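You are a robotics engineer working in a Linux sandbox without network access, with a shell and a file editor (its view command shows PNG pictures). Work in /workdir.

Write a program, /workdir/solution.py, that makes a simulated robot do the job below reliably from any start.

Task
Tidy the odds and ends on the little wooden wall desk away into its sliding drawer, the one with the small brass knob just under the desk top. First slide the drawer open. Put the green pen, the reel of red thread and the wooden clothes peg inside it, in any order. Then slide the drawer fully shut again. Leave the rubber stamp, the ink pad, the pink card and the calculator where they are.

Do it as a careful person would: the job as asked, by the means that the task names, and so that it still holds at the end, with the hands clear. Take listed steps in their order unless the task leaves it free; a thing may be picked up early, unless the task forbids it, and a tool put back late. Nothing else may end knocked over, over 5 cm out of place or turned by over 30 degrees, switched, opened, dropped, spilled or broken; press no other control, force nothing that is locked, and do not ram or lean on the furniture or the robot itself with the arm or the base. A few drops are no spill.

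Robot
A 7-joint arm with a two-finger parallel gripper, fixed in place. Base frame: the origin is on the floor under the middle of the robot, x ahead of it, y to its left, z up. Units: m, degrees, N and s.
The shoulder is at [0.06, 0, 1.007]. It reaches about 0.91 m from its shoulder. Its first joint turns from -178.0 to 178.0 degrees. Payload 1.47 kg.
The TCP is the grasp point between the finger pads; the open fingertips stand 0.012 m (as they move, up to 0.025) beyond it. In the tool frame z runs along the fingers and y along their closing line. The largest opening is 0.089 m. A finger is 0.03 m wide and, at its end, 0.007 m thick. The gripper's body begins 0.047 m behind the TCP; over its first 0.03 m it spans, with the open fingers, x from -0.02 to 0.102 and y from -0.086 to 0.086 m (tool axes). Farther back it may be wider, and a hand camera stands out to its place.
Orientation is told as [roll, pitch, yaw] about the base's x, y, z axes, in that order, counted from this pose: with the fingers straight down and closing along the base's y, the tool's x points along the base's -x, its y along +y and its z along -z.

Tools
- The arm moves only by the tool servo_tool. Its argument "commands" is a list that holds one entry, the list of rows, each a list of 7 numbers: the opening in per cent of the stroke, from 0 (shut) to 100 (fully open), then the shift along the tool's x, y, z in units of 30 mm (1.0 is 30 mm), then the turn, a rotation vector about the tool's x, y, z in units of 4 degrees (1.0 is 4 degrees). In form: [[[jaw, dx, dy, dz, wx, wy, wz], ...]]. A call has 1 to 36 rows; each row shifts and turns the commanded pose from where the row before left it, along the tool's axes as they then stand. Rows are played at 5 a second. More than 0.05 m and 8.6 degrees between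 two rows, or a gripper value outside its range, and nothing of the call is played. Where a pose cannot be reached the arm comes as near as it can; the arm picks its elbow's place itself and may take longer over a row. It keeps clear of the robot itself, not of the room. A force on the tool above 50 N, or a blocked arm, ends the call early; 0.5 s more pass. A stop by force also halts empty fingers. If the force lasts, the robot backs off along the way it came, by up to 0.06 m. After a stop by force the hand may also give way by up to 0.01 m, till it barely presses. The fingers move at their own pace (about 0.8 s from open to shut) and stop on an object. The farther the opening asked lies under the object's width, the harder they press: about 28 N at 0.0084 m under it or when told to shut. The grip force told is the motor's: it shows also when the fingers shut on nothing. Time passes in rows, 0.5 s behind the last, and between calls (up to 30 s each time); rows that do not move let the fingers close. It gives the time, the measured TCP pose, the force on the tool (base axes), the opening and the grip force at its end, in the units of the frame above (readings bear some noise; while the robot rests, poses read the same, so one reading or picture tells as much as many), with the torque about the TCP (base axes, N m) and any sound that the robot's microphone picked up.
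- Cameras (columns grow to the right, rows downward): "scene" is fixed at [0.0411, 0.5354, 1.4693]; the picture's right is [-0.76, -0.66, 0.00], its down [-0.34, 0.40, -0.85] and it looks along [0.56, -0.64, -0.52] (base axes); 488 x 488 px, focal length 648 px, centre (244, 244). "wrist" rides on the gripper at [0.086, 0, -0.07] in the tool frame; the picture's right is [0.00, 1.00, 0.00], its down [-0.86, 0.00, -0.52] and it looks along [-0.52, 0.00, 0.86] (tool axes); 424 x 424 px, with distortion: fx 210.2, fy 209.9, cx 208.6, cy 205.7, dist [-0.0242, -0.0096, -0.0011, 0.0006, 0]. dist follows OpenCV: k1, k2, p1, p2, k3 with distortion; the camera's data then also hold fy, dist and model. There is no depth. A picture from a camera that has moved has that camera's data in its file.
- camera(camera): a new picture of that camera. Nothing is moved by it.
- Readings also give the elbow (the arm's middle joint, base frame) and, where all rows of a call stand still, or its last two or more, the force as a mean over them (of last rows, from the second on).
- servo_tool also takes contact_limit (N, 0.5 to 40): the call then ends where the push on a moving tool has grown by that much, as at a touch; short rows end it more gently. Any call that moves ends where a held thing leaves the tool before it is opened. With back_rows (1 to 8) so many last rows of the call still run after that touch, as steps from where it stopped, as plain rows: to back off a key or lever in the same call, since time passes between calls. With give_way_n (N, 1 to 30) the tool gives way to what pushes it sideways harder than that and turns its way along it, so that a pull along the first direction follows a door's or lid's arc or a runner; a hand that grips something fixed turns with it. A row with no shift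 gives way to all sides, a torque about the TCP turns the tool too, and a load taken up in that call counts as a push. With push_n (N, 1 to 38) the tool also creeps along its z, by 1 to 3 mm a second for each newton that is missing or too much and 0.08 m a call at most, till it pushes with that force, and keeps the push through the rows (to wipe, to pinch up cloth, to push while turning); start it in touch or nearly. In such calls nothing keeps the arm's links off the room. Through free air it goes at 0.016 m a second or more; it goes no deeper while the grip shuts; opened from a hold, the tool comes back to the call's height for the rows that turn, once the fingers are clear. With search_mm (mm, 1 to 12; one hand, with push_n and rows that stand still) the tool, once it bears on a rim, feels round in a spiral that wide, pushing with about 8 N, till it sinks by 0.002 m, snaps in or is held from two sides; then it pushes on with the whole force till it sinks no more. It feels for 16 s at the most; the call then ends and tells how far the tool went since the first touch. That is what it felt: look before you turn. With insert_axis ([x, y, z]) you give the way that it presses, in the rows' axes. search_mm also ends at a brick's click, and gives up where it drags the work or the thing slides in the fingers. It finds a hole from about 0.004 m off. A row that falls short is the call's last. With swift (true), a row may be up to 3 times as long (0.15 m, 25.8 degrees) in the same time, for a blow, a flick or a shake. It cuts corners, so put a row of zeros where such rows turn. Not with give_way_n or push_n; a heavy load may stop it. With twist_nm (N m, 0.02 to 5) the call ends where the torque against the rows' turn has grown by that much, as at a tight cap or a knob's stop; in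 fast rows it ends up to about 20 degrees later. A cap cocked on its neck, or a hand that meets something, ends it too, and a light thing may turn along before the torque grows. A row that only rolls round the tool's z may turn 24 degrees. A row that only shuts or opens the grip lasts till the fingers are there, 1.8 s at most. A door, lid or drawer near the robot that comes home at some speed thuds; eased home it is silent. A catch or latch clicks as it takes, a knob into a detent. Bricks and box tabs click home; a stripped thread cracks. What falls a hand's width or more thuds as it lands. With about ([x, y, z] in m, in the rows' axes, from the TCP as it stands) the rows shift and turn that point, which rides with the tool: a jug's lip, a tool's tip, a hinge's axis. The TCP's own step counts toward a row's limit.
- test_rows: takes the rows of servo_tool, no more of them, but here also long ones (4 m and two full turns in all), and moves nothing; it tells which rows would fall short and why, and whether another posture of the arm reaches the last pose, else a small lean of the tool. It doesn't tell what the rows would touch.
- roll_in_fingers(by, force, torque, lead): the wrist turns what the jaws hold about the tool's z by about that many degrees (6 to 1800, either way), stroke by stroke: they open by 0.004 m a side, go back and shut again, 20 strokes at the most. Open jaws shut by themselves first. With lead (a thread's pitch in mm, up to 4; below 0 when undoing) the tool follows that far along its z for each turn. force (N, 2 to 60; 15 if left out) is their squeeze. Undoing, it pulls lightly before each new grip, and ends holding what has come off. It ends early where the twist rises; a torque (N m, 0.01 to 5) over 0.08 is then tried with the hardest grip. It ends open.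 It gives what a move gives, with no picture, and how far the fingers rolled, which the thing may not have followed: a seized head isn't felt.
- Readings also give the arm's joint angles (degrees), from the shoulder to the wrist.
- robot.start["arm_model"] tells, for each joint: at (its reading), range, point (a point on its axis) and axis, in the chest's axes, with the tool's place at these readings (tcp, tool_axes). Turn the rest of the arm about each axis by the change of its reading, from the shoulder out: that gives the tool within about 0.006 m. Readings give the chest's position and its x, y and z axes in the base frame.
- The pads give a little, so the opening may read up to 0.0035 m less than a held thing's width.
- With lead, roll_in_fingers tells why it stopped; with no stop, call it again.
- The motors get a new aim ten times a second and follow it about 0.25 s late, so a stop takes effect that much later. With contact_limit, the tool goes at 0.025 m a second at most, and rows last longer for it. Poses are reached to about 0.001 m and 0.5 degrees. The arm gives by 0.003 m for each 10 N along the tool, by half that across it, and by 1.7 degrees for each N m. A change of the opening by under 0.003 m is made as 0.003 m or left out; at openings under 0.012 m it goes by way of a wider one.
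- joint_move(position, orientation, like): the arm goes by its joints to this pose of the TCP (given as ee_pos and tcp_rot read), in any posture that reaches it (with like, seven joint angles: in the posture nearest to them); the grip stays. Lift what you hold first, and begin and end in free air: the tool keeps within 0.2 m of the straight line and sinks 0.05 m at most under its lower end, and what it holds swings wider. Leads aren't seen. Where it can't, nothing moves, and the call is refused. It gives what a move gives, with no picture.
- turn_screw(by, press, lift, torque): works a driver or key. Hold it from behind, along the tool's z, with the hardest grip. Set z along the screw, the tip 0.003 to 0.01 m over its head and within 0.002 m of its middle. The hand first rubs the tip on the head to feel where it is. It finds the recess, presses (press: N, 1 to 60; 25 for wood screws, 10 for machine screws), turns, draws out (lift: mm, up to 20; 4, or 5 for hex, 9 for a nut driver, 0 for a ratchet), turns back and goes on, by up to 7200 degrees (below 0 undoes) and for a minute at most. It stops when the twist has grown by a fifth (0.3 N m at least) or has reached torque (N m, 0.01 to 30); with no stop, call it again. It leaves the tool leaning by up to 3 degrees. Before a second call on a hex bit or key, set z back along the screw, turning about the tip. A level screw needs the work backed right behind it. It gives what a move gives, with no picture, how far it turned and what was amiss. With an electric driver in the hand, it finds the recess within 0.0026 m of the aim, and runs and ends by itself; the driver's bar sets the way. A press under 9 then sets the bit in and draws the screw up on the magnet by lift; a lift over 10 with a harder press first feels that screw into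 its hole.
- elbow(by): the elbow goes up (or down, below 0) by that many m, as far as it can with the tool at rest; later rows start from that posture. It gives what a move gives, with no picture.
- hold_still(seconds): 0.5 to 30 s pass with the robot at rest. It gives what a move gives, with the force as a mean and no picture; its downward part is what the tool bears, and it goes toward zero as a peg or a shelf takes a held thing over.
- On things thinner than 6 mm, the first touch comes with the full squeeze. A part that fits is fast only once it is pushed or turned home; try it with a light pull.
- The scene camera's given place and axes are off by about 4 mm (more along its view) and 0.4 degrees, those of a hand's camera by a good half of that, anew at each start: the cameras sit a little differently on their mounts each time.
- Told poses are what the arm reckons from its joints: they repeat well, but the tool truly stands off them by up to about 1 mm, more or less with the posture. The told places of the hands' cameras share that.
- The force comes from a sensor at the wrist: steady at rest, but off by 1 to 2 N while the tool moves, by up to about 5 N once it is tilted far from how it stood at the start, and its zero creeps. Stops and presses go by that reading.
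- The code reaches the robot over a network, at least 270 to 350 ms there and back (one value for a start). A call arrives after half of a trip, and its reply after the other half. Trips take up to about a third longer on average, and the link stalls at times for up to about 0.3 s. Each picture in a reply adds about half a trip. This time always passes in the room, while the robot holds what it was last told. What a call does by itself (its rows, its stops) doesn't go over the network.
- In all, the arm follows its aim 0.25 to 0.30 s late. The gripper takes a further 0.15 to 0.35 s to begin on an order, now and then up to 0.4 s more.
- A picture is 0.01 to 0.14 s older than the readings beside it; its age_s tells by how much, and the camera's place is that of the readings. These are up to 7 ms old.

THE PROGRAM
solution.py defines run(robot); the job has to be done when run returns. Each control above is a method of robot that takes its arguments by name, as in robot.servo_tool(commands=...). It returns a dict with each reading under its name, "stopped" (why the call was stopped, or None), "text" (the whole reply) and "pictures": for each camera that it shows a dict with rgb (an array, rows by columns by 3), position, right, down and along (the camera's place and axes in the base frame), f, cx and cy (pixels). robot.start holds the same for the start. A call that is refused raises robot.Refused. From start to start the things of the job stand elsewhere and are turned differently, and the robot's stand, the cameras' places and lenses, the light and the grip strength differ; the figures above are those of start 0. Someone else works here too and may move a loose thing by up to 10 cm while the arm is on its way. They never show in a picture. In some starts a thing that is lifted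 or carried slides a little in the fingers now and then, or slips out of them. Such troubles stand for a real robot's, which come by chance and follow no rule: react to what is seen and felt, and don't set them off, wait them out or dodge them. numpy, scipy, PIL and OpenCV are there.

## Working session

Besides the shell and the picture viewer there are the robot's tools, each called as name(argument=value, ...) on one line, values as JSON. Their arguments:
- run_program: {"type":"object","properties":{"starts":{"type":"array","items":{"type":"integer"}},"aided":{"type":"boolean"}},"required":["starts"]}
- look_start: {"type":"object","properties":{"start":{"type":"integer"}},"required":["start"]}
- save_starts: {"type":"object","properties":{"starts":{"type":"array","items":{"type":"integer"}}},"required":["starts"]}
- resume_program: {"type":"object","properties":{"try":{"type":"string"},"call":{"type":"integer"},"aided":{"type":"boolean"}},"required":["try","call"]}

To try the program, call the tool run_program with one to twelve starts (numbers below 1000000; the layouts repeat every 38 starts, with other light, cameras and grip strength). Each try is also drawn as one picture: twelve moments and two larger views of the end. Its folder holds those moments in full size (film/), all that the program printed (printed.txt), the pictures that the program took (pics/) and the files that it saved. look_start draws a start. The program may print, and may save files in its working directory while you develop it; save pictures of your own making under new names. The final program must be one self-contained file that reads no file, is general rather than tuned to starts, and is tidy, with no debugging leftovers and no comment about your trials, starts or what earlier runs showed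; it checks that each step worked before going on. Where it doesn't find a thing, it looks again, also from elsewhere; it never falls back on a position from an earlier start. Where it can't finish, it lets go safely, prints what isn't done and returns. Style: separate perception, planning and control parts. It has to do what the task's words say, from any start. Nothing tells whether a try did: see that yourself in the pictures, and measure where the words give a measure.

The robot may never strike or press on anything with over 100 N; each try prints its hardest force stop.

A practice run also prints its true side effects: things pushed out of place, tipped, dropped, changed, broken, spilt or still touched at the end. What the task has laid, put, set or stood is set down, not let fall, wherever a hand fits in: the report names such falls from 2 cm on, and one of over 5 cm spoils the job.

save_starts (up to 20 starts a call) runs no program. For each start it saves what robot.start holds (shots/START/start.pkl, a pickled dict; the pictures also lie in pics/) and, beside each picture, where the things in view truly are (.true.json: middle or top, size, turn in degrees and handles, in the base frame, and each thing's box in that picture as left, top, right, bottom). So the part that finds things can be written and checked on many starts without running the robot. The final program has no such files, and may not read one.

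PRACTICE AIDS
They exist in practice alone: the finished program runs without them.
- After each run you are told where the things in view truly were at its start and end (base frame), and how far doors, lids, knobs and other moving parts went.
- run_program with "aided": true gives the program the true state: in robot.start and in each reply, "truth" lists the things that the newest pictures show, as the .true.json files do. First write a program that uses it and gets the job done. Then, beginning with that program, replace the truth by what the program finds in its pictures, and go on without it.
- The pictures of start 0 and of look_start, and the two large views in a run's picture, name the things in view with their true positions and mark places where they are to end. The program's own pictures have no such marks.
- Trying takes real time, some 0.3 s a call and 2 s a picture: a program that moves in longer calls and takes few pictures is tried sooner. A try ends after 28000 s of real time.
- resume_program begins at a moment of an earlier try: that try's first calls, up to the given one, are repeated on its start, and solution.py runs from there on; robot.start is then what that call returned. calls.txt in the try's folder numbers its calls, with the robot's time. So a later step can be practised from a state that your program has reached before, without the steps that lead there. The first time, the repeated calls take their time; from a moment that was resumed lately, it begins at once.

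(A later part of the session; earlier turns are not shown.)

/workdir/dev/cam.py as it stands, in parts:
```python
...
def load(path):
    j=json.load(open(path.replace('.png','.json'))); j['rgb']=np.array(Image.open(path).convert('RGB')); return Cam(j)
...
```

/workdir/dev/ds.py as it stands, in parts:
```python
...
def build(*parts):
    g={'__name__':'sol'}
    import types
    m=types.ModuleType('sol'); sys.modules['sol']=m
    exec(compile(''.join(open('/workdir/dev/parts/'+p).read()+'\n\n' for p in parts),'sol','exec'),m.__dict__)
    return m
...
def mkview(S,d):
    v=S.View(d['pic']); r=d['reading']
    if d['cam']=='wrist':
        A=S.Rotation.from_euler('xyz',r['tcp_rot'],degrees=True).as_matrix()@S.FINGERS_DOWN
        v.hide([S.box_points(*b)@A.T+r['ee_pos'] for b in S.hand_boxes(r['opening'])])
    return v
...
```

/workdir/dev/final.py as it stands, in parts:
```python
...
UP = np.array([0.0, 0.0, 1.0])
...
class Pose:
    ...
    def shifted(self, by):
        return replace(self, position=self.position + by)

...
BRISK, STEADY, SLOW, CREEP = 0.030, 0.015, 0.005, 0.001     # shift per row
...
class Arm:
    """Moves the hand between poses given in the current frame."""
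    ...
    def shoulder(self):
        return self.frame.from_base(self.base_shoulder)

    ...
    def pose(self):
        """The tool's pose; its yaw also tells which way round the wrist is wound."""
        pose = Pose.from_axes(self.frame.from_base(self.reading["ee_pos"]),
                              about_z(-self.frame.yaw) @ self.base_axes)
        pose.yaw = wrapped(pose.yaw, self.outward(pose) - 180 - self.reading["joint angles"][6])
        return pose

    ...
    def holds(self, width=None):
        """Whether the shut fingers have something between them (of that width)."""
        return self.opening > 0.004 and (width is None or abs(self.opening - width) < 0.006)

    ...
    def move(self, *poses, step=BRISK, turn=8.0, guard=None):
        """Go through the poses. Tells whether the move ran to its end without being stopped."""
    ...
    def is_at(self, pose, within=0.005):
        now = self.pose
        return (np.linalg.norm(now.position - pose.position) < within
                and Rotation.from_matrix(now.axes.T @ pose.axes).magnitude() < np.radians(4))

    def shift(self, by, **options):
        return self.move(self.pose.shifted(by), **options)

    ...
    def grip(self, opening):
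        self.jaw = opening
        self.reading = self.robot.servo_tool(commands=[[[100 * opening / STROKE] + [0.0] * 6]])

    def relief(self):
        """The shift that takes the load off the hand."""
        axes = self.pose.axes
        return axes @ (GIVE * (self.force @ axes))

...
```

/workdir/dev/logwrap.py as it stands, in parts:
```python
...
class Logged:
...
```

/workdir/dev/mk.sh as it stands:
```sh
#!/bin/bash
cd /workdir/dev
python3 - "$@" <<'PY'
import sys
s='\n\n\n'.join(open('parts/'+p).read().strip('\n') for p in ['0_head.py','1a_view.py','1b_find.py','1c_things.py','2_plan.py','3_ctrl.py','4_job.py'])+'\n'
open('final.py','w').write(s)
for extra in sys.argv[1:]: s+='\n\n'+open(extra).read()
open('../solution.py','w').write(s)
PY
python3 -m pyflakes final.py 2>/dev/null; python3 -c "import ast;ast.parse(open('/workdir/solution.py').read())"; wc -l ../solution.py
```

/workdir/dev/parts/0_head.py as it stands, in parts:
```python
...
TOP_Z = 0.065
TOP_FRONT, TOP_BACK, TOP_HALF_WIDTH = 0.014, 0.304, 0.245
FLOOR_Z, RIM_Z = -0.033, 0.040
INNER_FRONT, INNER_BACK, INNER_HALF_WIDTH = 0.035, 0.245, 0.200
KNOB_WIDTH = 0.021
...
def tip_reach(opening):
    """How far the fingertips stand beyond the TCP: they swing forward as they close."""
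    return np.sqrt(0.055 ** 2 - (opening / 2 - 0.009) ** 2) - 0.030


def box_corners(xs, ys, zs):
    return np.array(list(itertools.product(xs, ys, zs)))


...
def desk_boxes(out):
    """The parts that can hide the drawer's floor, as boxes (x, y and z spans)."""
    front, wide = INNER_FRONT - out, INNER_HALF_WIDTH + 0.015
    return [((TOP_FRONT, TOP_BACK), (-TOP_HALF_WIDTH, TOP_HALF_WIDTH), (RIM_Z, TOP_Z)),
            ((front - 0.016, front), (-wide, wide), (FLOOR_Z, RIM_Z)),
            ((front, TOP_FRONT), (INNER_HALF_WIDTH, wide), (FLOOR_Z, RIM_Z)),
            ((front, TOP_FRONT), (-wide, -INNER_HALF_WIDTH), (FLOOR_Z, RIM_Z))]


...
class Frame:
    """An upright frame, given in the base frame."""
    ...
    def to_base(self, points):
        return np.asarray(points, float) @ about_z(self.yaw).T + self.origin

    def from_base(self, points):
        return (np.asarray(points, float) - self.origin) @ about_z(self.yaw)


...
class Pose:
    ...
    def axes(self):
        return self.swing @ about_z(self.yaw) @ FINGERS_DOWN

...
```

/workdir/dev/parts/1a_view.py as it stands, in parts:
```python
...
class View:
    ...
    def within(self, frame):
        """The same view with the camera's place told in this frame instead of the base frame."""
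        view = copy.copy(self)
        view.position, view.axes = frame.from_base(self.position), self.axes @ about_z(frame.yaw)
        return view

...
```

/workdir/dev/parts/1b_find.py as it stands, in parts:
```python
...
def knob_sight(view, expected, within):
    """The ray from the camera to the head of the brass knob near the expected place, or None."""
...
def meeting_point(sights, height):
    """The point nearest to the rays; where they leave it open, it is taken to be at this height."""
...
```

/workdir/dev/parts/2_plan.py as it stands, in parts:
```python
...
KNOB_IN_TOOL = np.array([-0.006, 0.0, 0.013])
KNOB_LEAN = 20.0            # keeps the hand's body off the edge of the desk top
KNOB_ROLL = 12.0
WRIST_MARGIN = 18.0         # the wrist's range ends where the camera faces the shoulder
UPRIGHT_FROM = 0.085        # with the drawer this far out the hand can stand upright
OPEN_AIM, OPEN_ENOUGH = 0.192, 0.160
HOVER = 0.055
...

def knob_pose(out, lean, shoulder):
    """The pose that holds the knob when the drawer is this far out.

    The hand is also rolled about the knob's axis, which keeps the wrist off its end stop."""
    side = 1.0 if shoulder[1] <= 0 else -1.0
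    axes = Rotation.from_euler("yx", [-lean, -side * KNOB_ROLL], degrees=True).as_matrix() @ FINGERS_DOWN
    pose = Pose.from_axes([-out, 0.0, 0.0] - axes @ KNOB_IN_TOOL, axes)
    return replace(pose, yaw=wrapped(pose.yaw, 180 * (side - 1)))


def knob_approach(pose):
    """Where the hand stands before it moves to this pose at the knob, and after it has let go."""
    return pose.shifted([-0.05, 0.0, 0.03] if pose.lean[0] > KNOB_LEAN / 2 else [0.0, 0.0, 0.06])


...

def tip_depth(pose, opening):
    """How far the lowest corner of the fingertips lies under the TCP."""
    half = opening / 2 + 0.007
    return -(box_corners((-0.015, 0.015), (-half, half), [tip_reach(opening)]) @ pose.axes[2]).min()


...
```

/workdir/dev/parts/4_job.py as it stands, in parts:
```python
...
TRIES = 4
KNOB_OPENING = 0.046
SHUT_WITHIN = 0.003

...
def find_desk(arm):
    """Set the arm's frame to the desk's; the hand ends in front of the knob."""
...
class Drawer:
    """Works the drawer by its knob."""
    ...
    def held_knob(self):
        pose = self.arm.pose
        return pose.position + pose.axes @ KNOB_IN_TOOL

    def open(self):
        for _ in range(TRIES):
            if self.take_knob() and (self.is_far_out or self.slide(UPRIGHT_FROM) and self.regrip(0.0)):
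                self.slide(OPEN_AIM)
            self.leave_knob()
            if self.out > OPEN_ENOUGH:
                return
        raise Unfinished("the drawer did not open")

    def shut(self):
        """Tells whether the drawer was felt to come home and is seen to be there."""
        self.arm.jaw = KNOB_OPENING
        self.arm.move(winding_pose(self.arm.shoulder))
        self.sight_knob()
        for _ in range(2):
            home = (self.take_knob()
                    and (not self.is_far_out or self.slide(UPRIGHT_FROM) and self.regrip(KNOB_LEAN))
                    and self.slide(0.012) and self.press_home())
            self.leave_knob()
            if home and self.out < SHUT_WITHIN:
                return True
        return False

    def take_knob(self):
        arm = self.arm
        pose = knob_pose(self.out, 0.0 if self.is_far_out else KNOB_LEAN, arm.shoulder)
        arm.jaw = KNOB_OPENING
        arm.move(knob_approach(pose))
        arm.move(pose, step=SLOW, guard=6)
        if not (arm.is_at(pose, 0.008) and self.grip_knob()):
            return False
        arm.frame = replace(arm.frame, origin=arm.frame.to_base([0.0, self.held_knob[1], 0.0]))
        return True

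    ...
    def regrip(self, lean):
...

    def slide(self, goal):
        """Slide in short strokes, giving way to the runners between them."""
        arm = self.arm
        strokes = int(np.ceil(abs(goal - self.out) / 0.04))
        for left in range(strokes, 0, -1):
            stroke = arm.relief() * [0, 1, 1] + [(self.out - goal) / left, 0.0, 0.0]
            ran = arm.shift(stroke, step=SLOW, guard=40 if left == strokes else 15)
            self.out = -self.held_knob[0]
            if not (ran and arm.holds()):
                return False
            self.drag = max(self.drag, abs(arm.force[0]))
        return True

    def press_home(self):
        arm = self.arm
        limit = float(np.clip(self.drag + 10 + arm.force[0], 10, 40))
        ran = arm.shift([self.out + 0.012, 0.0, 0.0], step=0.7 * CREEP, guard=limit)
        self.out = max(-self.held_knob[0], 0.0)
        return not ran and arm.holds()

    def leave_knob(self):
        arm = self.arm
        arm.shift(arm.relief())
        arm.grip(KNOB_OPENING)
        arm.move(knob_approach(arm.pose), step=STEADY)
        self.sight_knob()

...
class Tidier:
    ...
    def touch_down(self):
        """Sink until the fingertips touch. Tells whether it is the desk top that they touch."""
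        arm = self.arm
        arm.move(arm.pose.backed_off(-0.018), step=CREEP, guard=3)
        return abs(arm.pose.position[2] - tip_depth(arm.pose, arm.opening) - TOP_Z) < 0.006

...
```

```bash
cd /workdir; cp -r dev/parts dev/parts_v1; python3 - <<'E'
import re
p='dev/parts/2_plan.py'; s=open(p).read()
s=s.replace('''KNOB_ROLL = 12.0
''','''KNOB_ROLL = 12.0
WEDGE_TURNS = (22.0, 28.0, 34.0, 34.0)      # for each try at pulling
WEDGE_PUSH = 0.007
''')
s=s.replace('''def knob_pose(out, lean, shoulder):
    """The pose that holds the knob when the drawer is this far out.

    The hand is also rolled about the knob's axis, which keeps the wrist off its end stop."""
    side = 1.0 if shoulder[1] <= 0 else -1.0
''','''def free_side(shoulder):
    """The sense (1 or -1) in which the wrist has room to turn while the hand is at the knob."""
    return 1.0 if shoulder[1] <= 0 else -1.0


def knob_pose(out, lean, shoulder):
    """The pose that holds the knob when the drawer is this far out.

    The hand is also rolled about the knob's axis, which keeps the wrist off its end stop."""
    side = free_side(shoulder)
''')
s=s.replace('''def knob_approach(pose):''','''def wedged(pose, turn):
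    """A hold on the knob, turned so that one pad lies partly behind the head and bears on it.

    It takes a harder pull than friction alone would. The opposite turn undoes it."""
    turned = replace(pose, yaw=pose.yaw - turn)
    return turned.shifted((pose.axes - turned.axes) @ KNOB_IN_TOOL - [0.0, np.sign(turn) * WEDGE_PUSH, 0.0])


def knob_approach(pose):''')
open(p,'w').write(s)
p='dev/parts/4_job.py'; s=open(p).read()
s=s.replace('''        for _ in range(TRIES):
            if self.take_knob() and (self.is_far_out or self.slide(UPRIGHT_FROM) and self.regrip(0.0)):
                self.slide(OPEN_AIM)
''','''        for turn in np.multiply(WEDGE_TURNS, free_side(self.arm.shoulder)):
            if self.take_knob() and (self.is_far_out or self.pull(UPRIGHT_FROM, turn) and self.regrip(0.0)):
                self.pull(OPEN_AIM, turn)
''')
s=s.replace('''    def slide(self, goal):
        """Slide in short strokes, giving way to the runners between them."""
''','''    def pull(self, goal, turn):
        arm = self.arm
        arm.move(wedged(arm.pose, turn), step=SLOW, turn=4.0)
        has_slid = self.slide(goal)
        arm.move(wedged(arm.pose, -turn).shifted(arm.relief() * [1, 0, 1]), step=SLOW, turn=4.0)
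        return has_slid

    def slide(self, goal):
        """Slide in short strokes, giving way to the height of the runners between them."""
''')
s=s.replace("stroke = arm.relief() * [0, 1, 1] +","stroke = arm.relief() * UP +")
s=s.replace("arm.shift([self.out + 0.012, 0.0, 0.0], step=0.7 * CREEP","arm.shift([self.out + 0.022, 0.0, 0.0], step=0.7 * CREEP")
open(p,'w').write(s)
E
sed -i 's/'"'"'o'"'"',l\['"'"'opening'"'"'\],/'"'"'M'"'"',round(float(np.linalg.norm(l['"'"'moment'"'"'])),2),'"'"'o'"'"',l['"'"'opening'"'"'],'"'"'g'"'"',l['"'"'gripper_force'"'"'],/' dev/logwrap.py; grep -n "'M'" dev/logwrap.py | cut -c1-200; cat dev/qsum.py dev/lg.sh
cat > dev/exp_drawer.py <<'E'
def run(robot):
    robot = Logged(robot)
    arm = Arm(robot); drawer = Drawer(arm)
    find_desk(arm)
    drawer.open()
    print('out', round(drawer.out, 4), 'drag', round(drawer.drag, 1), [t for t in robot.truth if 'handles' in t and 'drawer' in t['name']][0]['now'])
    print(drawer.shut())
E
dev/mk.sh logwrap.py exp_drawer.py
```

```text
22:                s.note(s.n,who,l['clock'],'p',l['ee_pos'],l['tcp_rot'],'F',l['contact_force'],'M',round(float(np.linalg.norm(l['moment'])),2),'o',l['opening'],'g',l['gripper_force'],'q',[round(q) f
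import sys,re,numpy as np
for d in sys.argv[1:]:
    L=open(d+'/log.txt').read().split('\n')
    Q=np.array([eval(re.search(r' q (\[.*?\])',l).group(1)) for l in L if ' q [' in l][1:])
    F=np.array([eval(re.search(r' F (\[.*?\])',l).group(1)) for l in L if ' F [' in l])
    print(d,'min',Q.min(0),'max',Q.max(0),'Fmax',abs(F).max(0))
    for l in L:
        if 'REFUSED' in l or '{' in l or ('stop' in l.lower() and 'force on the tool changed' not in l) or ('test' in l and 'every row' not in l): print('    ',re.sub(r' p \[.*? o ',' o ',l)[:260])
#!/bin/bash
sed -n "$2p" $1/log.txt | sed -E 's/ q \[[^]]*\]//; s/stopped in row ([0-9]+): the force on the.*ask /STOP\1 /; s/\] \[[^]]*\] F/] F/; s/every row is in reach/ok/' | cut -c1-${3:-150}
1215 ../solution.py
```

run_program(starts=[10,86,7,17,12,48], aided=true)

```text
start 10: the program ran to its end; ended at 107 s after 55 calls; force stops 0; side effects: none; picture: runs/014_start10/film.png
truly, at the start (base frame, m): order desk drawer middle [0.723, 0.07, 0.782], slid to 0.0 (shut 0.0, open 0.203); pen middle [0.67, -0.03, 0.865], turned -80.0 degrees; thread reel middle [0.67, 0.09, 0.88], turned 0.0 degrees; clothes peg middle [0.67, 0.17, 0.865], turned 0.0 degrees
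truly, at the end (base frame, m): order desk drawer middle [0.723, 0.07, 0.782], slid to -0.0 (shut 0.0, open 0.203); pen middle [0.67, -0.03, 0.865], turned -80.0 degrees; thread reel middle [0.67, 0.09, 0.88], turned 0.0 degrees; clothes peg middle [0.67, 0.17, 0.865], turned 0.0 degrees; index card middle [0.785, 0.025, 0.867], turned 90.0 degrees; ink pad middle [0.83, 0.14, 0.868], turned -90.0 degrees; calculator middle [0.81, -0.09, 0.87], turned -84.0 degrees; rubber stamp middle [0.84, 0.26, 0.899], turned -90.0 degrees; ceiling fan regulator middle [0.859, 0.15, 1.25], turned to 0.0 degrees (shut 0.0, open 240.0)
truly, parts that move: order desk drawer slides from 0 (shut) to 203 (open) mm: 0 at the start, 0 to 187.5 on the way, -0 at the end; ceiling fan regulator turns from 0 (shut) to 240 (open) degrees: 0 at the start, 0 to 0 on the way, 0 at the end
out 0.1916 drag 15.5 0.1875
True

start 86: the program ran to its end; ended at 110 s after 55 calls; force stops 0; side effects: none; picture: runs/014_start86/film.png
truly, at the start (base frame, m): order desk drawer middle [0.723, 0.07, 0.782], slid to 0.0 (shut 0.0, open 0.203); pen middle [0.67, -0.03, 0.865], turned -80.0 degrees; thread reel middle [0.67, 0.09, 0.88], turned 0.0 degrees; clothes peg middle [0.67, 0.17, 0.865], turned 0.0 degrees
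truly, at the end (base frame, m): order desk drawer middle [0.723, 0.07, 0.782], slid to -0.0 (shut 0.0, open 0.203); pen middle [0.67, -0.03, 0.865], turned -80.0 degrees; thread reel middle [0.67, 0.09, 0.88], turned 0.0 degrees; clothes peg middle [0.67, 0.17, 0.865], turned 0.0 degrees; index card middle [0.785, 0.025, 0.867], turned 90.0 degrees; ink pad middle [0.83, 0.14, 0.868], turned -90.0 degrees; calculator middle [0.81, -0.09, 0.87], turned -84.0 degrees; rubber stamp middle [0.84, 0.26, 0.899], turned -90.0 degrees; ceiling fan regulator middle [0.859, 0.15, 1.25], turned to 0.0 degrees (shut 0.0, open 240.0)
truly, parts that move: order desk drawer slides from 0 (shut) to 203 (open) mm: 0 at the start, 0 to 186 on the way, -0 at the end; ceiling fan regulator turns from 0 (shut) to 240 (open) degrees: 0 at the start, 0 to 0 on the way, 0 at the end
out 0.1921 drag 10.2 0.186
True

start 7: the program ran to its end; ended at 119 s after 56 calls; force stops 0; side effects: none; picture: runs/014_start7/film.png
truly, at the start (base frame, m): order desk drawer middle [0.455, -0.426, 0.782], slid to 0.0 (shut 0.0, open 0.203); pen middle [0.347, -0.459, 0.865], turned -125.0 degrees; thread reel middle [0.431, -0.375, 0.88], turned -45.0 degrees; clothes peg middle [0.488, -0.318, 0.865], turned -45.0 degrees
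truly, at the end (base frame, m): order desk drawer middle [0.455, -0.426, 0.782], slid to -0.0 (shut 0.0, open 0.203); pen middle [0.347, -0.459, 0.865], turned -125.0 degrees; thread reel middle [0.431, -0.375, 0.88], turned -45.0 degrees; clothes peg middle [0.488, -0.318, 0.865], turned -45.0 degrees; index card middle [0.467, -0.502, 0.867], turned 45.0 degrees; ink pad middle [0.58, -0.452, 0.868], turned -135.0 degrees; calculator middle [0.403, -0.601, 0.87], turned -129.0 degrees; rubber stamp middle [0.672, -0.374, 0.899], turned -135.0 degrees; ceiling fan regulator middle [0.608, -0.466, 1.25], turned to 0.0 degrees (shut 0.0, open 240.0)
truly, parts that move: order desk drawer slides from 0 (shut) to 203 (open) mm: 0 at the start, 0 to 190.5 on the way, -0 at the end; ceiling fan regulator turns from 0 (shut) to 240 (open) degrees: 0 at the start, 0 to 0 on the way, 0 at the end
out 0.1934 drag 8.9 0.1905
True

start 17: the program ran to its end; ended at 106 s after 55 calls; force stops 0; side effects: none; picture: runs/014_start17/film.png
truly, at the start (base frame, m): order desk drawer middle [0.391, 0.49, 0.782], slid to 0.0 (shut 0.0, open 0.203); pen middle [0.424, 0.382, 0.865], turned -35.0 degrees; thread reel middle [0.339, 0.467, 0.88], turned 45.0 degrees; clothes peg middle [0.283, 0.523, 0.865], turned 45.0 degrees; index card middle [0.467, 0.502, 0.867], turned 135.0 degrees; ink pad middle [0.417, 0.615, 0.868], turned -45.0 degrees; rubber stamp middle [0.339, 0.707, 0.899], turned -45.0 degrees; calculator middle [0.566, 0.438, 0.87], turned -39.0 degrees
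truly, at the end (base frame, m): order desk drawer middle [0.391, 0.49, 0.782], slid to 0.0 (shut 0.0, open 0.203); pen middle [0.424, 0.382, 0.865], turned -35.0 degrees; thread reel middle [0.339, 0.467, 0.88], turned 45.0 degrees; clothes peg middle [0.283, 0.523, 0.865], turned 45.0 degrees; index card middle [0.467, 0.502, 0.867], turned 135.0 degrees; ink pad middle [0.417, 0.615, 0.868], turned -45.0 degrees; calculator middle [0.566, 0.438, 0.87], turned -39.0 degrees; rubber stamp middle [0.339, 0.707, 0.899], turned -45.0 degrees
truly, parts that move: order desk drawer slides from 0 (shut) to 203 (open) mm: 0 at the start, 0 to 183.7 on the way, 0 at the end
out 0.1913 drag 14.6 0.1837
True

start 12: the program ran to its end; ended at 110 s after 55 calls; force stops 0; side effects: none; picture: runs/014_start12/film.png
truly, at the start (base frame, m): order desk drawer middle [0.773, 0.02, 0.782], slid to 0.0 (shut 0.0, open 0.203); pen middle [0.72, -0.08, 0.865], turned -80.0 degrees; thread reel middle [0.72, 0.04, 0.88], turned 0.0 degrees; clothes peg middle [0.72, 0.12, 0.865], turned 0.0 degrees
truly, at the end (base frame, m): order desk drawer middle [0.773, 0.02, 0.782], slid to 0.0 (shut 0.0, open 0.203); pen middle [0.72, -0.08, 0.865], turned -80.0 degrees; thread reel middle [0.72, 0.04, 0.88], turned 0.0 degrees; clothes peg middle [0.72, 0.12, 0.865], turned 0.0 degrees; index card middle [0.835, -0.025, 0.867], turned 90.0 degrees; ink pad middle [0.88, 0.09, 0.868], turned -90.0 degrees; calculator middle [0.86, -0.14, 0.87], turned -84.0 degrees; rubber stamp middle [0.89, 0.21, 0.899], turned -90.0 degrees; ceiling fan regulator middle [0.909, 0.1, 1.25], turned to 0.0 degrees (shut 0.0, open 240.0)
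truly, parts that move: order desk drawer slides from 0 (shut) to 203 (open) mm: 0 at the start, 0 to 186.1 on the way, 0 at the end; ceiling fan regulator turns from 0 (shut) to 240 (open) degrees: 0 at the start, 0 to 0 on the way, 0 at the end
out 0.1911 drag 14.8 0.1861
True

start 48: the program ran to its end; ended at 129 s after 66 calls; force stops 0; side effects: none; picture: runs/014_start48/film.png
truly, at the start (base frame, m): order desk drawer middle [0.723, 0.07, 0.782], slid to 0.0 (shut 0.0, open 0.203); pen middle [0.67, -0.03, 0.865], turned -80.0 degrees; thread reel middle [0.67, 0.09, 0.88], turned 0.0 degrees; clothes peg middle [0.67, 0.17, 0.865], turned 0.0 degrees
truly, at the end (base frame, m): order desk drawer middle [0.723, 0.07, 0.782], slid to -0.0 (shut 0.0, open 0.203); pen middle [0.67, -0.03, 0.865], turned -80.0 degrees; thread reel middle [0.67, 0.09, 0.88], turned 0.0 degrees; clothes peg middle [0.67, 0.17, 0.865], turned 0.0 degrees; index card middle [0.785, 0.025, 0.867], turned 90.0 degrees; ink pad middle [0.83, 0.14, 0.868], turned -90.0 degrees; calculator middle [0.81, -0.09, 0.87], turned -84.0 degrees; rubber stamp middle [0.84, 0.26, 0.899], turned -90.0 degrees; ceiling fan regulator middle [0.859, 0.15, 1.25], turned to 0.0 degrees (shut 0.0, open 240.0)
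truly, parts that move: order desk drawer slides from 0 (shut) to 203 (open) mm: 0 at the start, 0 to 184.7 on the way, -0 at the end; ceiling fan regulator turns from 0 (shut) to 240 (open) degrees: 0 at the start, 0 to 0 on the way, 0 at the end
out 0.1919 drag 7.3 0.1847
True
```

```bash
cd /workdir; python3 dev/qsum.py runs/014*; dev/lg.sh runs/014_start48 '9,66' 170; echo; dev/lg.sh runs/014_start10 '9,55' 150
```

```text
runs/014_start10 min [  20  -18  -27  100  -48   15 -165] max [  38   22   -5  150   -1   86 -106] Fmax [15.5 14.1  6.5]
runs/014_start12 min [   7  -10  -25   88  -38   10 -171] max [  27   27    0  142    0   87 -124] Fmax [15.3 11.9  7.5]
     50 press_home/shift/move 102.8 o 0.0216 g 23.3 q [15, 27, -12, 116, -24, 20, -155] stopped in row 31: the force on the tool changed by as much as was ask {'heard': 'thud'}
runs/014_start17 min [  70  -29  -17  115  -57   19 -156] max [ 88  11  -8 160  -5  89 -90] Fmax [12.5 20.   7.4]
runs/014_start48 min [  16  -17  -20   97  -48   16 -164] max [  30   21   -3  148   -1   87 -106] Fmax [ 8.9 11.1  3.6]
     50 press_home/shift/move 97.2 o 0.0215 g 26.8 q [22, 20, -13, 126, -32, 20, -142] stopped in row 20: the force on the tool changed by as much as was ask {'heard': 'thud'}
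runs/014_start7 min [ -92  -42  -19  121  -11   10 -148] max [-21   9  37 167  69  93 165] Fmax [11.9 15.3  5.2]
runs/014_start86 min [  12  -17  -18   98  -49   15 -164] max [  27   21    0  149    0   86 -105] Fmax [10.2 10.2  4.7]
     50 press_home/shift/move 103.7 o 0.0216 g 21.6 q [20, 21, -10, 125, -34, 20, -141] stopped in row 27: the force on the tool changed by as much as was ask {'heard': 'thud'}
9 open/take_knob/move 16.9 p [0.5524, 0.0727, 0.837] F [0.0, 0.0, -0.1] M 0.01 o 0.0462 g 0.0  
10 open/take_knob/move 20.2 p [0.6009, 0.0722, 0.8065] F [0.1, 0.2, 0.0] M 0.04 o 0.0462 g 0.2  
11 take_knob/grip_knob/grip 22.1 p [0.6012, 0.0723, 0.8064] F [-1.9, -0.6, 0.1] M 0.12 o 0.0215 g 27.2  
12 grip_knob/shift/move 23.1 p [0.6012, 0.0723, 0.8064] F [-0.5, -0.6, -0.1] M 0.25 o 0.0215 g 26.5  
13 open/pull/move 25.3 p [0.5968, 0.073, 0.8051] F [-8.9, 4.9, 1.8] M 0.64 o 0.0233 g 26.5  
14 slide/shift/move 27.4 p [0.5742, 0.0733, 0.805] F [7.1, 7.1, -2.5] M 0.25 o 0.0233 g 27.5  
15 slide/shift/move 29.5 p [0.5465, 0.0734, 0.8048] F [7.0, 7.2, -1.5] M 0.26 o 0.0233 g 27.6  
16 slide/shift/move 31.6 p [0.5178, 0.0733, 0.8048] F [7.1, 7.5, -0.2] M 0.2 o 0.0233 g 27.2  
17 open/pull/move 33.7 p [0.5158, 0.0722, 0.8053] F [1.1, -2.1, -0.2] M 0.2 o 0.0215 g 26.9  
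18 regrip/shift/move 34.8 p [0.5158, 0.0721, 0.8053] F [-1.0, -2.2, 0.5] M 0.14 o 0.0215 g 27.1  
19 open/regrip/grip 36.5 p [0.516, 0.0732, 0.8057] F [0.2, 0.1, -0.2] M 0.04 o 0.0344 g 0.0  
20 open/regrip/move 38.5 p [0.5201, 0.0726, 0.8082] F [0.2, 0.1, -0.2] M 0.04 o 0.0344 g 0.1  
21 regrip/grip_knob/grip 40.2 p [0.52, 0.0727, 0.808] F [0.1, 0.5, -0.2] M 0.22 o 0.0215 g 26.6  
22 grip_knob/shift/move 41.2 p [0.52, 0.0727, 0.808] F [-0.2, 0.9, -0.2] M 0.13 o 0.0215 g 26.7  
23 open/pull/move 43.3 p [0.5198, 0.0742, 0.8073] F [-0.4, 9.9, -0.3] M 0.39 o 0.0229 g 27.0  
24 slide/shift/move 45.8 p [0.4872, 0.0745, 0.8074] F [7.3, 9.3, -0.8] M 0.23 o 0.0229 g 26.8  
25 slide/shift/move 48.3 p [0.4498, 0.0745, 0.8072] F [6.9, 9.3, -2.5] M 0.1 o 0.0229 g 27.1  
26 slide/shift/move 50.8 p [0.4143, 0.0744, 0.8074] F [7.0, 11.1, -3.6] M 0.05 o 0.0229 g 26.7  
27 open/pull/move 52.9 p [0.4125, 0.0727, 0.8077] F [0.5, -3.9, -0.2] M 0.2 o 0.0215 g 27.1  
28 leave_knob/shift/move 54.0 p [0.4124, 0.0726, 0.8078] F [1.0, -3.9, 0.1] M 0.14 o 0.0215 g 27.3  
29 open/leave_knob/grip 55.6 p [0.4132, 0.0746, 0.808] F [0.2, 0.0, -0.3] M 0.03 o 0.0462 g 0.1  
30 open/leave_knob/move 57.2 p [0.4129, 0.0746, 0.8687] F [0.1, 0.1, -0.1] M 0.03 o 0.0462 g 0.1  
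31 leave_knob/sight_knob/move 58.8 p [0.4144, 0.0738, 0.9394] F [0.1, 0.1, -0.1] M 0.02 o 0.0462 g 0.1  
32 leave_knob/sight_knob/look camera wrist
33 run/shut/move 61.3 p [0.5423, 0.0693, 0.956] F [0.1, -0.3, 0.0] M 0.04 o 0.0462 g 0.0  
34 shut/sight_knob/move 63.3 p [0.4139, 0.0732, 0.938] F [0.2, 0.2, -0.1] M 0.05 o 0.0462 g 0.1  
35 shut/sight_knob/look camera wrist
36 shut/take_knob/move 65.3 p [0.4138, 0.0731, 0.8695] F [0.3, 0.1, -0.6] M 0.04 o 0.0462 g 0.0  
37 shut/take_knob/move 68.8 p [0.4137, 0.0736, 0.8096] F [0.2, 0.0, -0.1] M 0.03 o 0.0462 g 0.0  
38 take_knob/grip_knob/grip 71.0 p [0.4139, 0.073, 0.8099] F [-0.8, -2.6, 0.5] M 0.19 o 0.0215 g 26.5  
39 grip_knob/shift/move 72.1 p [0.4139, 0.073, 0.8099] F [-0.7, -2.5, 0.5] M 0.17 o 0.0215 g 27.1  
40 slide/shift/move 74.6 p [0.4466, 0.0729, 0.8101] F [-6.9, -1.4, 3.2] M 0.16 o 0.0215 g 26.6  
41 slide/shift/move 77.0 p [0.4832, 0.0732, 0.8099] F [-7.0, -1.7, 1.6] M 0.16 o 0.0215 g 27.2  
42 slide/shift/move 79.5 p [0.5204, 0.073, 0.81] F [-6.2, -1.2, -0.3] M 0.22 o 0.0215 g 27.1  
43 regrip/shift/move 80.7 p [0.5204, 0.073, 0.81] F [-6.2, -1.3, -0.2] M 0.18 o 0.0215 g 26.8  
44 shut/regrip/grip 82.5 p [0.5205, 0.073, 0.81] F [0.0, 0.1, -0.4] M 0.02 o 0.0344 g 0.0  
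45 shut/regrip/move 84.7 p [0.5195, 0.0724, 0.8085] F [0.1, 0.3, -0.1] M 0.05 o 0.0344 g 0.0  
46 regrip/grip_knob/grip 86.3 p [0.5198, 0.0727, 0.8086] F [0.4, 1.1, -0.2] M 0.1 o 0.0215 g 26.5  
47 grip_knob/shift/move 87.4 p [0.5198, 0.0726, 0.8086] F [0.5, 1.5, -0.2] M 0.12 o 0.0215 g 26.7  
48 slide/shift/move 89.9 p [0.5532, 0.0728, 0.8083] F [-6.8, 0.0, 3.1] M 0.24 o 0.0215 g 26.7  
49 slide/shift/move 92.4 p [0.5893, 0.0729, 0.8085] F [-6.9, 0.7, -0.2] M 0.29 o 0.0215 g 26.9  
50 press_home/shift/move 97.2 p [0.5981, 0.0726, 0.8084] F [0.5, 0.4, -0.2] M 0.12 o 0.0215 g 26.8 STOP20 {'heard': 'thud'}
51 leave_knob/shift/move 98.2 p [0.598, 0.0726, 0.8083] F [1.4, 0.6, -3.4] M 0.16 o 0.0215 g 27.4  
52 shut/leave_knob/grip 100.0 p [0.5984, 0.0729, 0.8112] F [0.2, 0.2, -0.2] M 0.04 o 0.0462 g 0.2  
53 shut/leave_knob/move 101.7 p [0.5478, 0.0731, 0.8407] F [0.1, 0.1, -0.4] M 0.05 o 0.0462 g 0.0  
54 leave_knob/sight_knob/move 103.5 p [0.6031, 0.0727, 0.9399] F [0.2, -0.1, -0.2] M 0.06 o 0.0462 g 0.0  
55 leave_knob/sight_knob/look camera wrist
56 shut/take_knob/move 105.7 p [0.5479, 0.0721, 0.8364] F [0.2, 0.2, -0.2] M 0.04 o 0.0462 g 0.2  
57 shut/take_knob/move 109.1 p [0.5983, 0.0713, 0.8064] F [0.3, 0.0, -0.4] M 0.03 o 0.0462 g 0.0  
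58 take_knob/grip_knob/grip 111.3 p [0.5981, 0.0722, 0.8064] F [-1.4, 2.3, -0.3] M 0.08 o 0.0215 g 26.7  
59 grip_knob/shift/move 112.4 p [0.5981, 0.0722, 0.8064] F [-1.4, 2.4, -0.2] M 0.06 o 0.0215 g 26.7  
60 slide/shift/move 113.7 p [0.5928, 0.0722, 0.8063] F [6.5, 3.1, -0.3] M 0.05 o 0.0215 g 26.7  
61 press_home/shift/move 122.0 p [0.6018, 0.0721, 0.8054] F [0.2, 1.2, 0.4] M 0.34 o 0.0215 g 27.1 STOP36 
62 leave_knob/shift/move 123.1 p [0.6017, 0.0721, 0.8054] F [-0.8, 1.8, -0.3] M 0.29 o 0.0215 g 27.3  
63 shut/leave_knob/grip 124.7 p [0.6021, 0.0723, 0.807] F [-1.3, 0.1, -0.6] M 0.09 o 0.0462 g 0.1  
64 shut/leave_knob/move 126.4 p [0.5521, 0.0718, 0.8361] F [0.1, 0.2, -0.4] M 0.05 o 0.0462 g 0.1  
65 leave_knob/sight_knob/move 128.2 p [0.6058, 0.0731, 0.9403] F [0.0, 0.1, -0.2] M 0.03 o 0.0462 g 0.0  
66 leave_knob/sight_knob/look camera wrist

9 open/take_knob/move 16.1 p [0.5454, 0.0711, 0.8334] F [0.2, -0.2, 0.3] M 0.05 o 0.0464 g 0.0  
10 open/take_knob/move 19.4 p [0.5952, 0.072, 0.8041] F [-0.2, -0.2, 0.3] M 0.04 o 0.0461 g 0.0  
11 take_knob/grip_knob/grip 21.1 p [0.595, 0.0721, 0.8036] F [0.1, -0.3, 0.5] M 0.15 o 0.0218 g 20.8  
12 grip_knob/shift/move 22.2 p [0.595, 0.0721, 0.8036] F [0.1, -0.3, 0.4] M 0.12 o 0.0218 g 20.7  
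13 open/pull/move 24.3 p [0.5951, 0.0738, 0.8029] F [-0.2, 8.3, 0.2] M 0.23 o 0.0227 g 20.7  
14 slide/shift/move 26.4 p [0.5741, 0.074, 0.803] F [15.5, 9.3, -1.6] M 0.09 o 0.0227 g 21.2  
15 slide/shift/move 28.6 p [0.5423, 0.0739, 0.803] F [15.3, 8.8, -1.9] M 0.06 o 0.0227 g 21.0  
16 slide/shift/move 30.9 p [0.5107, 0.074, 0.803] F [15.0, 9.8, -1.7] M 0.11 o 0.0227 g 20.6  
17 open/pull/move 33.0 p [0.5065, 0.0717, 0.8025] F [3.0, -2.0, 0.2] M 0.15 o 0.0218 g 20.9  
18 regrip/shift/move 34.0 p [0.5065, 0.0717, 0.8025] F [-1.1, -2.3, 3.7] M 0.15 o 0.0218 g 20.7  
19 open/regrip/grip 35.5 p [0.5062, 0.0724, 0.8017] F [0.2, 0.4, 0.4] M 0.06 o 0.0346 g 0.0  
20 open/regrip/move 37.6 p [0.511, 0.0726, 0.8058] F [-0.2, 0.1, -0.1] M 0.05 o 0.0346 g 0.1  
21 regrip/grip_knob/grip 39.3 p [0.5107, 0.0724, 0.8055] F [-0.1, 2.7, -0.2] M 0.09 o 0.0218 g 21.4  
22 grip_knob/shift/move 40.4 p [0.5107, 0.0724, 0.8055] F [-0.1, 1.1, -0.2] M 0.08 o 0.0218 g 21.0  
23 open/pull/move 42.5 p [0.5113, 0.0754, 0.8046] F [1.2, 11.6, 0.1] M 0.3 o 0.0227 g 21.1  
24 slide/shift/move 45.0 p [0.482, 0.0755, 0.8046] F [15.1, 12.4, -5.4] M 0.17 o 0.0227 g 20.8  
25 slide/shift/move 47.5 p [0.4453, 0.0755, 0.8046] F [15.2, 14.1, -6.5] M 0.18 o 0.0227 g 21.1  
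26 slide/shift/move 50.0 p [0.4078, 0.0756, 0.8046] F [14.8, 13.4, -3.9] M 0.22 o 0.0227 g 21.5  
27 open/pull/move 52.0 p [0.4032, 0.0725, 0.8056] F [2.4, -2.3, 2.6] M 0.06 o 0.0218 g 21.3  
28 leave_knob/shift/move 53.1 p [0.4032, 0.0725, 0.8056] F [1.5, -2.5, 3.0] M 0.16 o 0.0218 g 20.4  
29 open/leave_knob/grip 54.7 p [0.4024, 0.0738, 0.8045] F [-0.2, 0.3, 0.3] M 0.04 o 0.0464 g 0.0  
30 open/leave_knob/move 56.4 p [0.4034, 0.0739, 0.865] F [0.1, 0.1, 0.4] M 0.01 o 0.0464 g 0.1  
31 leave_knob/sight_knob/move 57.9 p [0.407, 0.0734, 0.9365] F [0.1, 0.2, -0.4] M 0.04 o 0.0464 g 0.0  
32 leave_knob/sight_knob/look camera wrist
33 run/shut/move 60.3 p [0.5359, 0.069, 0.9527] F [0.0, 0.2, 0.5] M 0.01 o 0.0464 g 0.1  
34 shut/sight_knob/move 62.2 p [0.4068, 0.0741, 0.9365] F [0.2, 0.0, -0.2] M 0.02 o 0.0464 g 0.2  
35 shut/sight_knob/look camera wrist
36 shut/take_knob/move 64.3 p [0.4075, 0.0729, 0.8664] F [-0.2, 0.0, 0.4] M 0.04 o 0.0464 g 0.1  
37 shut/take_knob/move 67.8 p [0.4074, 0.0737, 0.8064] F [-0.1, 0.3, 0.2] M 0.04 o 0.0464 g 0.0  
38 take_knob/grip_knob/grip 70.0 p [0.4077, 0.0726, 0.8069] F [0.0, -2.5, 1.5] M 0.12 o 0.0218 g 21.1  
39 grip_knob/shift/move 71.1 p [0.4077, 0.0726, 0.8069] F [0.0, -2.5, 1.4] M 0.05 o 0.0218 g 21.0  
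40 slide/shift/move 73.6 p [0.4345, 0.0722, 0.8042] F [-14.7, -1.5, 2.0] M 0.19 o 0.0218 g 20.7  
41 slide/shift/move 76.0 p [0.4741, 0.0722, 0.8044] F [-15.2, -0.2, -1.1] M 0.15 o 0.0218 g 20.4  
42 slide/shift/move 78.8 p [0.5147, 0.0722, 0.8039] F [-15.5, -2.1, -0.4] M 0.19 o 0.0218 g 20.9  
43 regrip/shift/move 79.9 p [0.5148, 0.0722, 0.8039] F [-10.5, -1.9, -1.2] M 0.18 o 0.0218 g 21.0  
44 shut/regrip/grip 81.8 p [0.5148, 0.0722, 0.804] F [-0.2, 0.3, 0.0] M 0.05 o 0.0346 g 0.1  
45 shut/regrip/move 83.9 p [0.5092, 0.0707, 0.7998] F [-11.3, -1.3, -4.3] M 0.37 o 0.0339 g 0.1  
46 regrip/grip_knob/grip 85.8 p [0.5094, 0.0718, 0.8023] F [-12.3, -0.1, -0.3] M 0.27 o 0.0218 g 21.3  
47 grip_knob/shift/move 86.9 p [0.5094, 0.0718, 0.8023] F [-6.9, 0.1, -3.1] M 0.28 o 0.0218 g 20.9  
48 slide/shift/move 89.4 p [0.5431, 0.0716, 0.8021] F [-14.5, -1.1, 0.2] M 0.32 o 0.0218 g 20.6  
49 slide/shift/move 92.1 p [0.5822, 0.0716, 0.8022] F [-15.3, -0.1, -2.1] M 0.23 o 0.0218 g 21.0  
50 press_home/shift/move 99.8 p [0.6017, 0.0717, 0.8022] F [-0.9, 0.1, 0.4] M 0.09 o 0.0218 g 20.9 STOP34 
51 leave_knob/shift/move 100.9 p [0.6017, 0.0717, 0.8022] F [-0.2, 0.0, 0.2] M 0.06 o 0.0218 g 21.1  
52 shut/leave_knob/grip 102.6 p [0.6017, 0.0717, 0.8022] F [-0.1, 0.2, 0.2] M 0.01 o 0.0464 g 0.0  
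53 shut/leave_knob/move 104.3 p [0.5518, 0.0719, 0.8316] F [0.4, -0.3, 0.1] M 0.07 o 0.0464 g 0.1  
54 leave_knob/sight_knob/move 106.1 p [0.599, 0.0729, 0.9361] F [-0.5, 0.8, -0.3] M 0.12 o 0.0461 g 0.0  
55 leave_knob/sight_knob/look camera wrist
```

```bash
cd /workdir; cat dev/data.py; cat > dev/t12.py <<'E'
import pickle,glob,sys
sys.path.insert(0,'/workdir/dev')
import numpy as np
import ds
S=ds.build('0_head.py','1a_view.py','1b_find.py','1c_things.py','2_plan.py')
seen=set(); E=[]
for r in sorted(glob.glob('/workdir/runs/0[01]*'))[::-1]:
    s=int(r.split('start')[1]); fs=sorted(glob.glob(r+'/c*.pkl'))
    if s in seen or int(r.split('/')[-1][:3])<8 or len(fs)<3: continue
    D=[pickle.load(open(f,'rb')) for f in fs[:3]]
    if not D[0]['truth']: continue
    seen.add(s)
    T=[t for d in D for t in d['truth'] if 'handles' in t and 'drawer' in t['name']][0]
    yaw=np.degrees(np.arctan2(-T['axis'][1],-T['axis'][0])); F=S.Frame(np.array(T['handles'][0]),yaw)
    V=[ds.mkview(S,d).within(F) for d in D]
    sights=[S.knob_sight(v,np.zeros(3),0.03) for v in V]
    p=S.meeting_point(sights,0.0)
    # z where each ray crosses x = 2 mm
    zs=[(o+ry*(0.002-o[0])/ry[0])[2] for o,ry in sights]
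    E.append([*p,zs[2]])
    print(s,np.round(p*1000,1),np.round(np.array(zs)*1000,1),[np.round(ry,2).tolist() for o,ry in sights] if s in(10,) else '')
E=np.array(E)*1000; print(E.mean(0),E.std(0),np.corrcoef(E.T).round(2))
E
python3 dev/t12.py
```

```text
import json,pickle,os,numpy as np
def Rz(a):
    a=np.radians(a);return np.array([[np.cos(a),-np.sin(a),0],[np.sin(a),np.cos(a),0],[0,0,1]])
def start(s):
    st=pickle.load(open(f'/workdir/shots/{s}/start.pkl','rb'))
    T=json.load(open(f'/workdir/shots/{s}/pics/000_scene.true.json'))['things']
    d=[t for t in T if 'drawer' in t['name']][0]
    k=np.array(d['handles'][0]);yaw=np.degrees(np.arctan2(-d['axis'][1],-d['axis'][0]))
    return st,k,yaw
86 [ 5.6 -0.8 -1. ] [8.5 4.4 0.4] 
7 [ 1.7  1.2 -3.3] [-0.8 -7.  -4. ] 
48 [8.  0.2 1.5] [14.4 12.8  4.1] 
17 [ 5.9 -1.8  0.4] [8.  8.3 2.1] 
12 [ 4.  -3.7 -2.2] [ 1.6  1.8 -1.5] 
10 [ 1.1 -0.6 -1.4] [-1.4 -4.9 -2.2] [[0.54, -0.17, -0.83], [0.39, -0.07, -0.92], [0.9, -0.07, -0.43]]
8 [ 5.3 -0.6 -1.4] [ 7.1  3.8 -0.1] 
6 [ 5.2 -0.3 -0.8] [5.8 5.5 0.6] 
19 [ 4.6 -2.1 -1.2] [ 4.   3.9 -0.1] 
18 [ 3.8  1.7 -0.2] [3.2 3.3 0.6] 
16 [ 7.8 -0.8 -2.8] [ 7.8 10.1 -0.2] 
15 [ 3.  -1.8 -3.6] [-1.2 -1.7 -3.3] 
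13 [ 2.8 -3.5 -3.4] [-1.8 -1.8 -3.1] 
11 [ 4.2 -1.4 -4.8] [ 0.5 -1.2 -4.1] 
0 [2.9 0.6 0.2] [3.2 0.8 0.5] 
9 [ 9.2 -0.9 -3.5] [11.2 10.4 -0.6] 
5 [ 4.3 -2.7 -2. ] [ 3.3  2.1 -1.2] 
3 [ 4.9 -0.3 -2.1] [ 3.8  3.3 -0.9] 
2 [ 7.4 -3.8 -2.4] [7.6 9.3 0. ] 
1 [ 3.6 -1.4 -1.4] [ 2.2  1.3 -0.8] 
4 [ 3.1 -2.4 -1.7] [ 2.4 -1.7 -1.3] 
14 [ 5.  -1.6 -0. ] [5.8 5.8 1.2] 
[ 4.70621565 -1.21945213 -1.68072688 -0.63105079] [2.00170989 1.43757473 1.49756949 1.91171425] [[ 1.   -0.06  0.13  0.6 ]
 [-0.06  1.    0.32  0.2 ]
 [ 0.13  0.32  1.    0.87]
 [ 0.6   0.2   0.87  1.  ]]
```

```bash
cd /workdir; python3 - <<'E'
def sub(p,pairs):
    p='dev/parts/'+p; s=open(p).read()
    for a,b in pairs:
        assert s.count(a)==1,(p,a,s.count(a))
        s=s.replace(a,b)
    open(p,'w').write(s)
sub('0_head.py',[("FLOOR_Z, RIM_Z = -0.033, 0.040\n","FLOOR_Z, RIM_Z, DRAWER_FRONT = -0.033, 0.040, 0.018\n"),
 ("((front - 0.016, front), (-wide, wide)","((DRAWER_FRONT - out, front), (-wide, wide)")])
sub('2_plan.py',[("WEDGE_PUSH = 0.007","WEDGE_PUSH = 0.006"),
('''def tip_depth(pose, opening):
    """How far the lowest corner of the fingertips lies under the TCP."""
    half = opening / 2 + 0.007
    return -(box_corners((-0.015, 0.015), (-half, half), [tip_reach(opening)]) @ pose.axes[2]).min()
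''','''def tip_corners(pose, opening):
    """The outer corners of the fingertips, counted from the TCP."""
    half = opening / 2 + 0.007
    return box_corners((-0.015, 0.015), (-half, half), [tip_reach(opening)]) @ pose.axes.T


def tip_depth(pose, opening):
    """How far the lowest corner of the fingertips lies under the TCP."""
    return -tip_corners(pose, opening)[:, 2].min()
''')])
sub('4_job.py',[("SHUT_WITHIN = 0.003","SHUT_WITHIN = 0.002"),
('''    def open(self):
''','''    def feel_home(self):
        """Settle the depth of the desk's frame by a touch on the shut drawer."""
        arm = self.arm
        arm.move(knob_pose(0.004, KNOB_LEAN, arm.shoulder), step=SLOW, guard=6)
        error = self.feel_front()
        if abs(error) < 0.012:
            arm.frame = replace(arm.frame, origin=arm.frame.to_base([-error, 0.0, 0.0]))

    def feel_front(self):
        """Touch the drawer's front with the open fingertips; gives how far out it is."""
        arm = self.arm
        arm.shift([0.025, 0.0, 0.0], step=CREEP, guard=3)
        return DRAWER_FRONT - arm.pose.position[0] - tip_corners(arm.pose, arm.opening)[:, 0].max()

    def open(self):
'''),
('''            home = (self.take_knob()
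                    and (not self.is_far_out or self.slide(UPRIGHT_FROM) and self.regrip(KNOB_LEAN))
                    and self.slide(0.012) and self.press_home())
            self.leave_knob()
            if home and self.out < SHUT_WITHIN:
''','''            if (self.take_knob()
                    and (not self.is_far_out or self.slide(UPRIGHT_FROM) and self.regrip(KNOB_LEAN))
                    and self.slide(0.012)):
                self.press_home()
            self.leave_knob()
            if self.out < SHUT_WITHIN:
'''),
('''        arm.move(knob_approach(pose))
        arm.move(pose, step=SLOW, guard=6)
''','''        if arm.is_at(pose, 0.01):
            arm.move(pose, step=SLOW)
        else:
            arm.move(knob_approach(pose))
            arm.move(pose, step=SLOW, guard=6)
'''),
('''        ran = arm.shift([self.out + 0.022, 0.0, 0.0], step=0.7 * CREEP, guard=limit)
        self.out = max(-self.held_knob[0], 0.0)
        return not ran and arm.holds()
''','''        arm.shift([self.out + 0.022, 0.0, 0.0], step=0.7 * CREEP, guard=limit)
        arm.grip(KNOB_OPENING)
        arm.shift([-0.003, 0.0, 0.0])
        self.out = max(self.feel_front(), 0.0)
'''),
("- TOP_Z) < 0.006","- TOP_Z) < 0.0085"),
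('''        find_desk(arm)
        for''','''        find_desk(arm)
        drawer.feel_home()
        for'''),
])
E
cat > dev/exp_drawer.py <<'E'
def run(robot):
    robot = Logged(robot)
    arm = Arm(robot); drawer = Drawer(arm)
    find_desk(arm)
    T = lambda: [t for t in robot.truth if 'handles' in t and 'drawer' in t['name']][0]
    a = arm.frame.from_base(T()['handles'][0])
    drawer.feel_home()
    print('handle in frame', np.round(a * 1000, 1), np.round(arm.frame.from_base(T()['handles'][0]) * 1000, 1))
    drawer.open()
    print('out', round(drawer.out, 4), 'drag', round(drawer.drag, 1), T()['now'])
    f = drawer.feel_front
    def ff():
        x = f(); print('felt', round(x * 1000, 2)); return x
    drawer.feel_front = ff
    print(drawer.shut())
E
dev/mk.sh logwrap.py exp_drawer.py
```

```text
1248 ../solution.py
```

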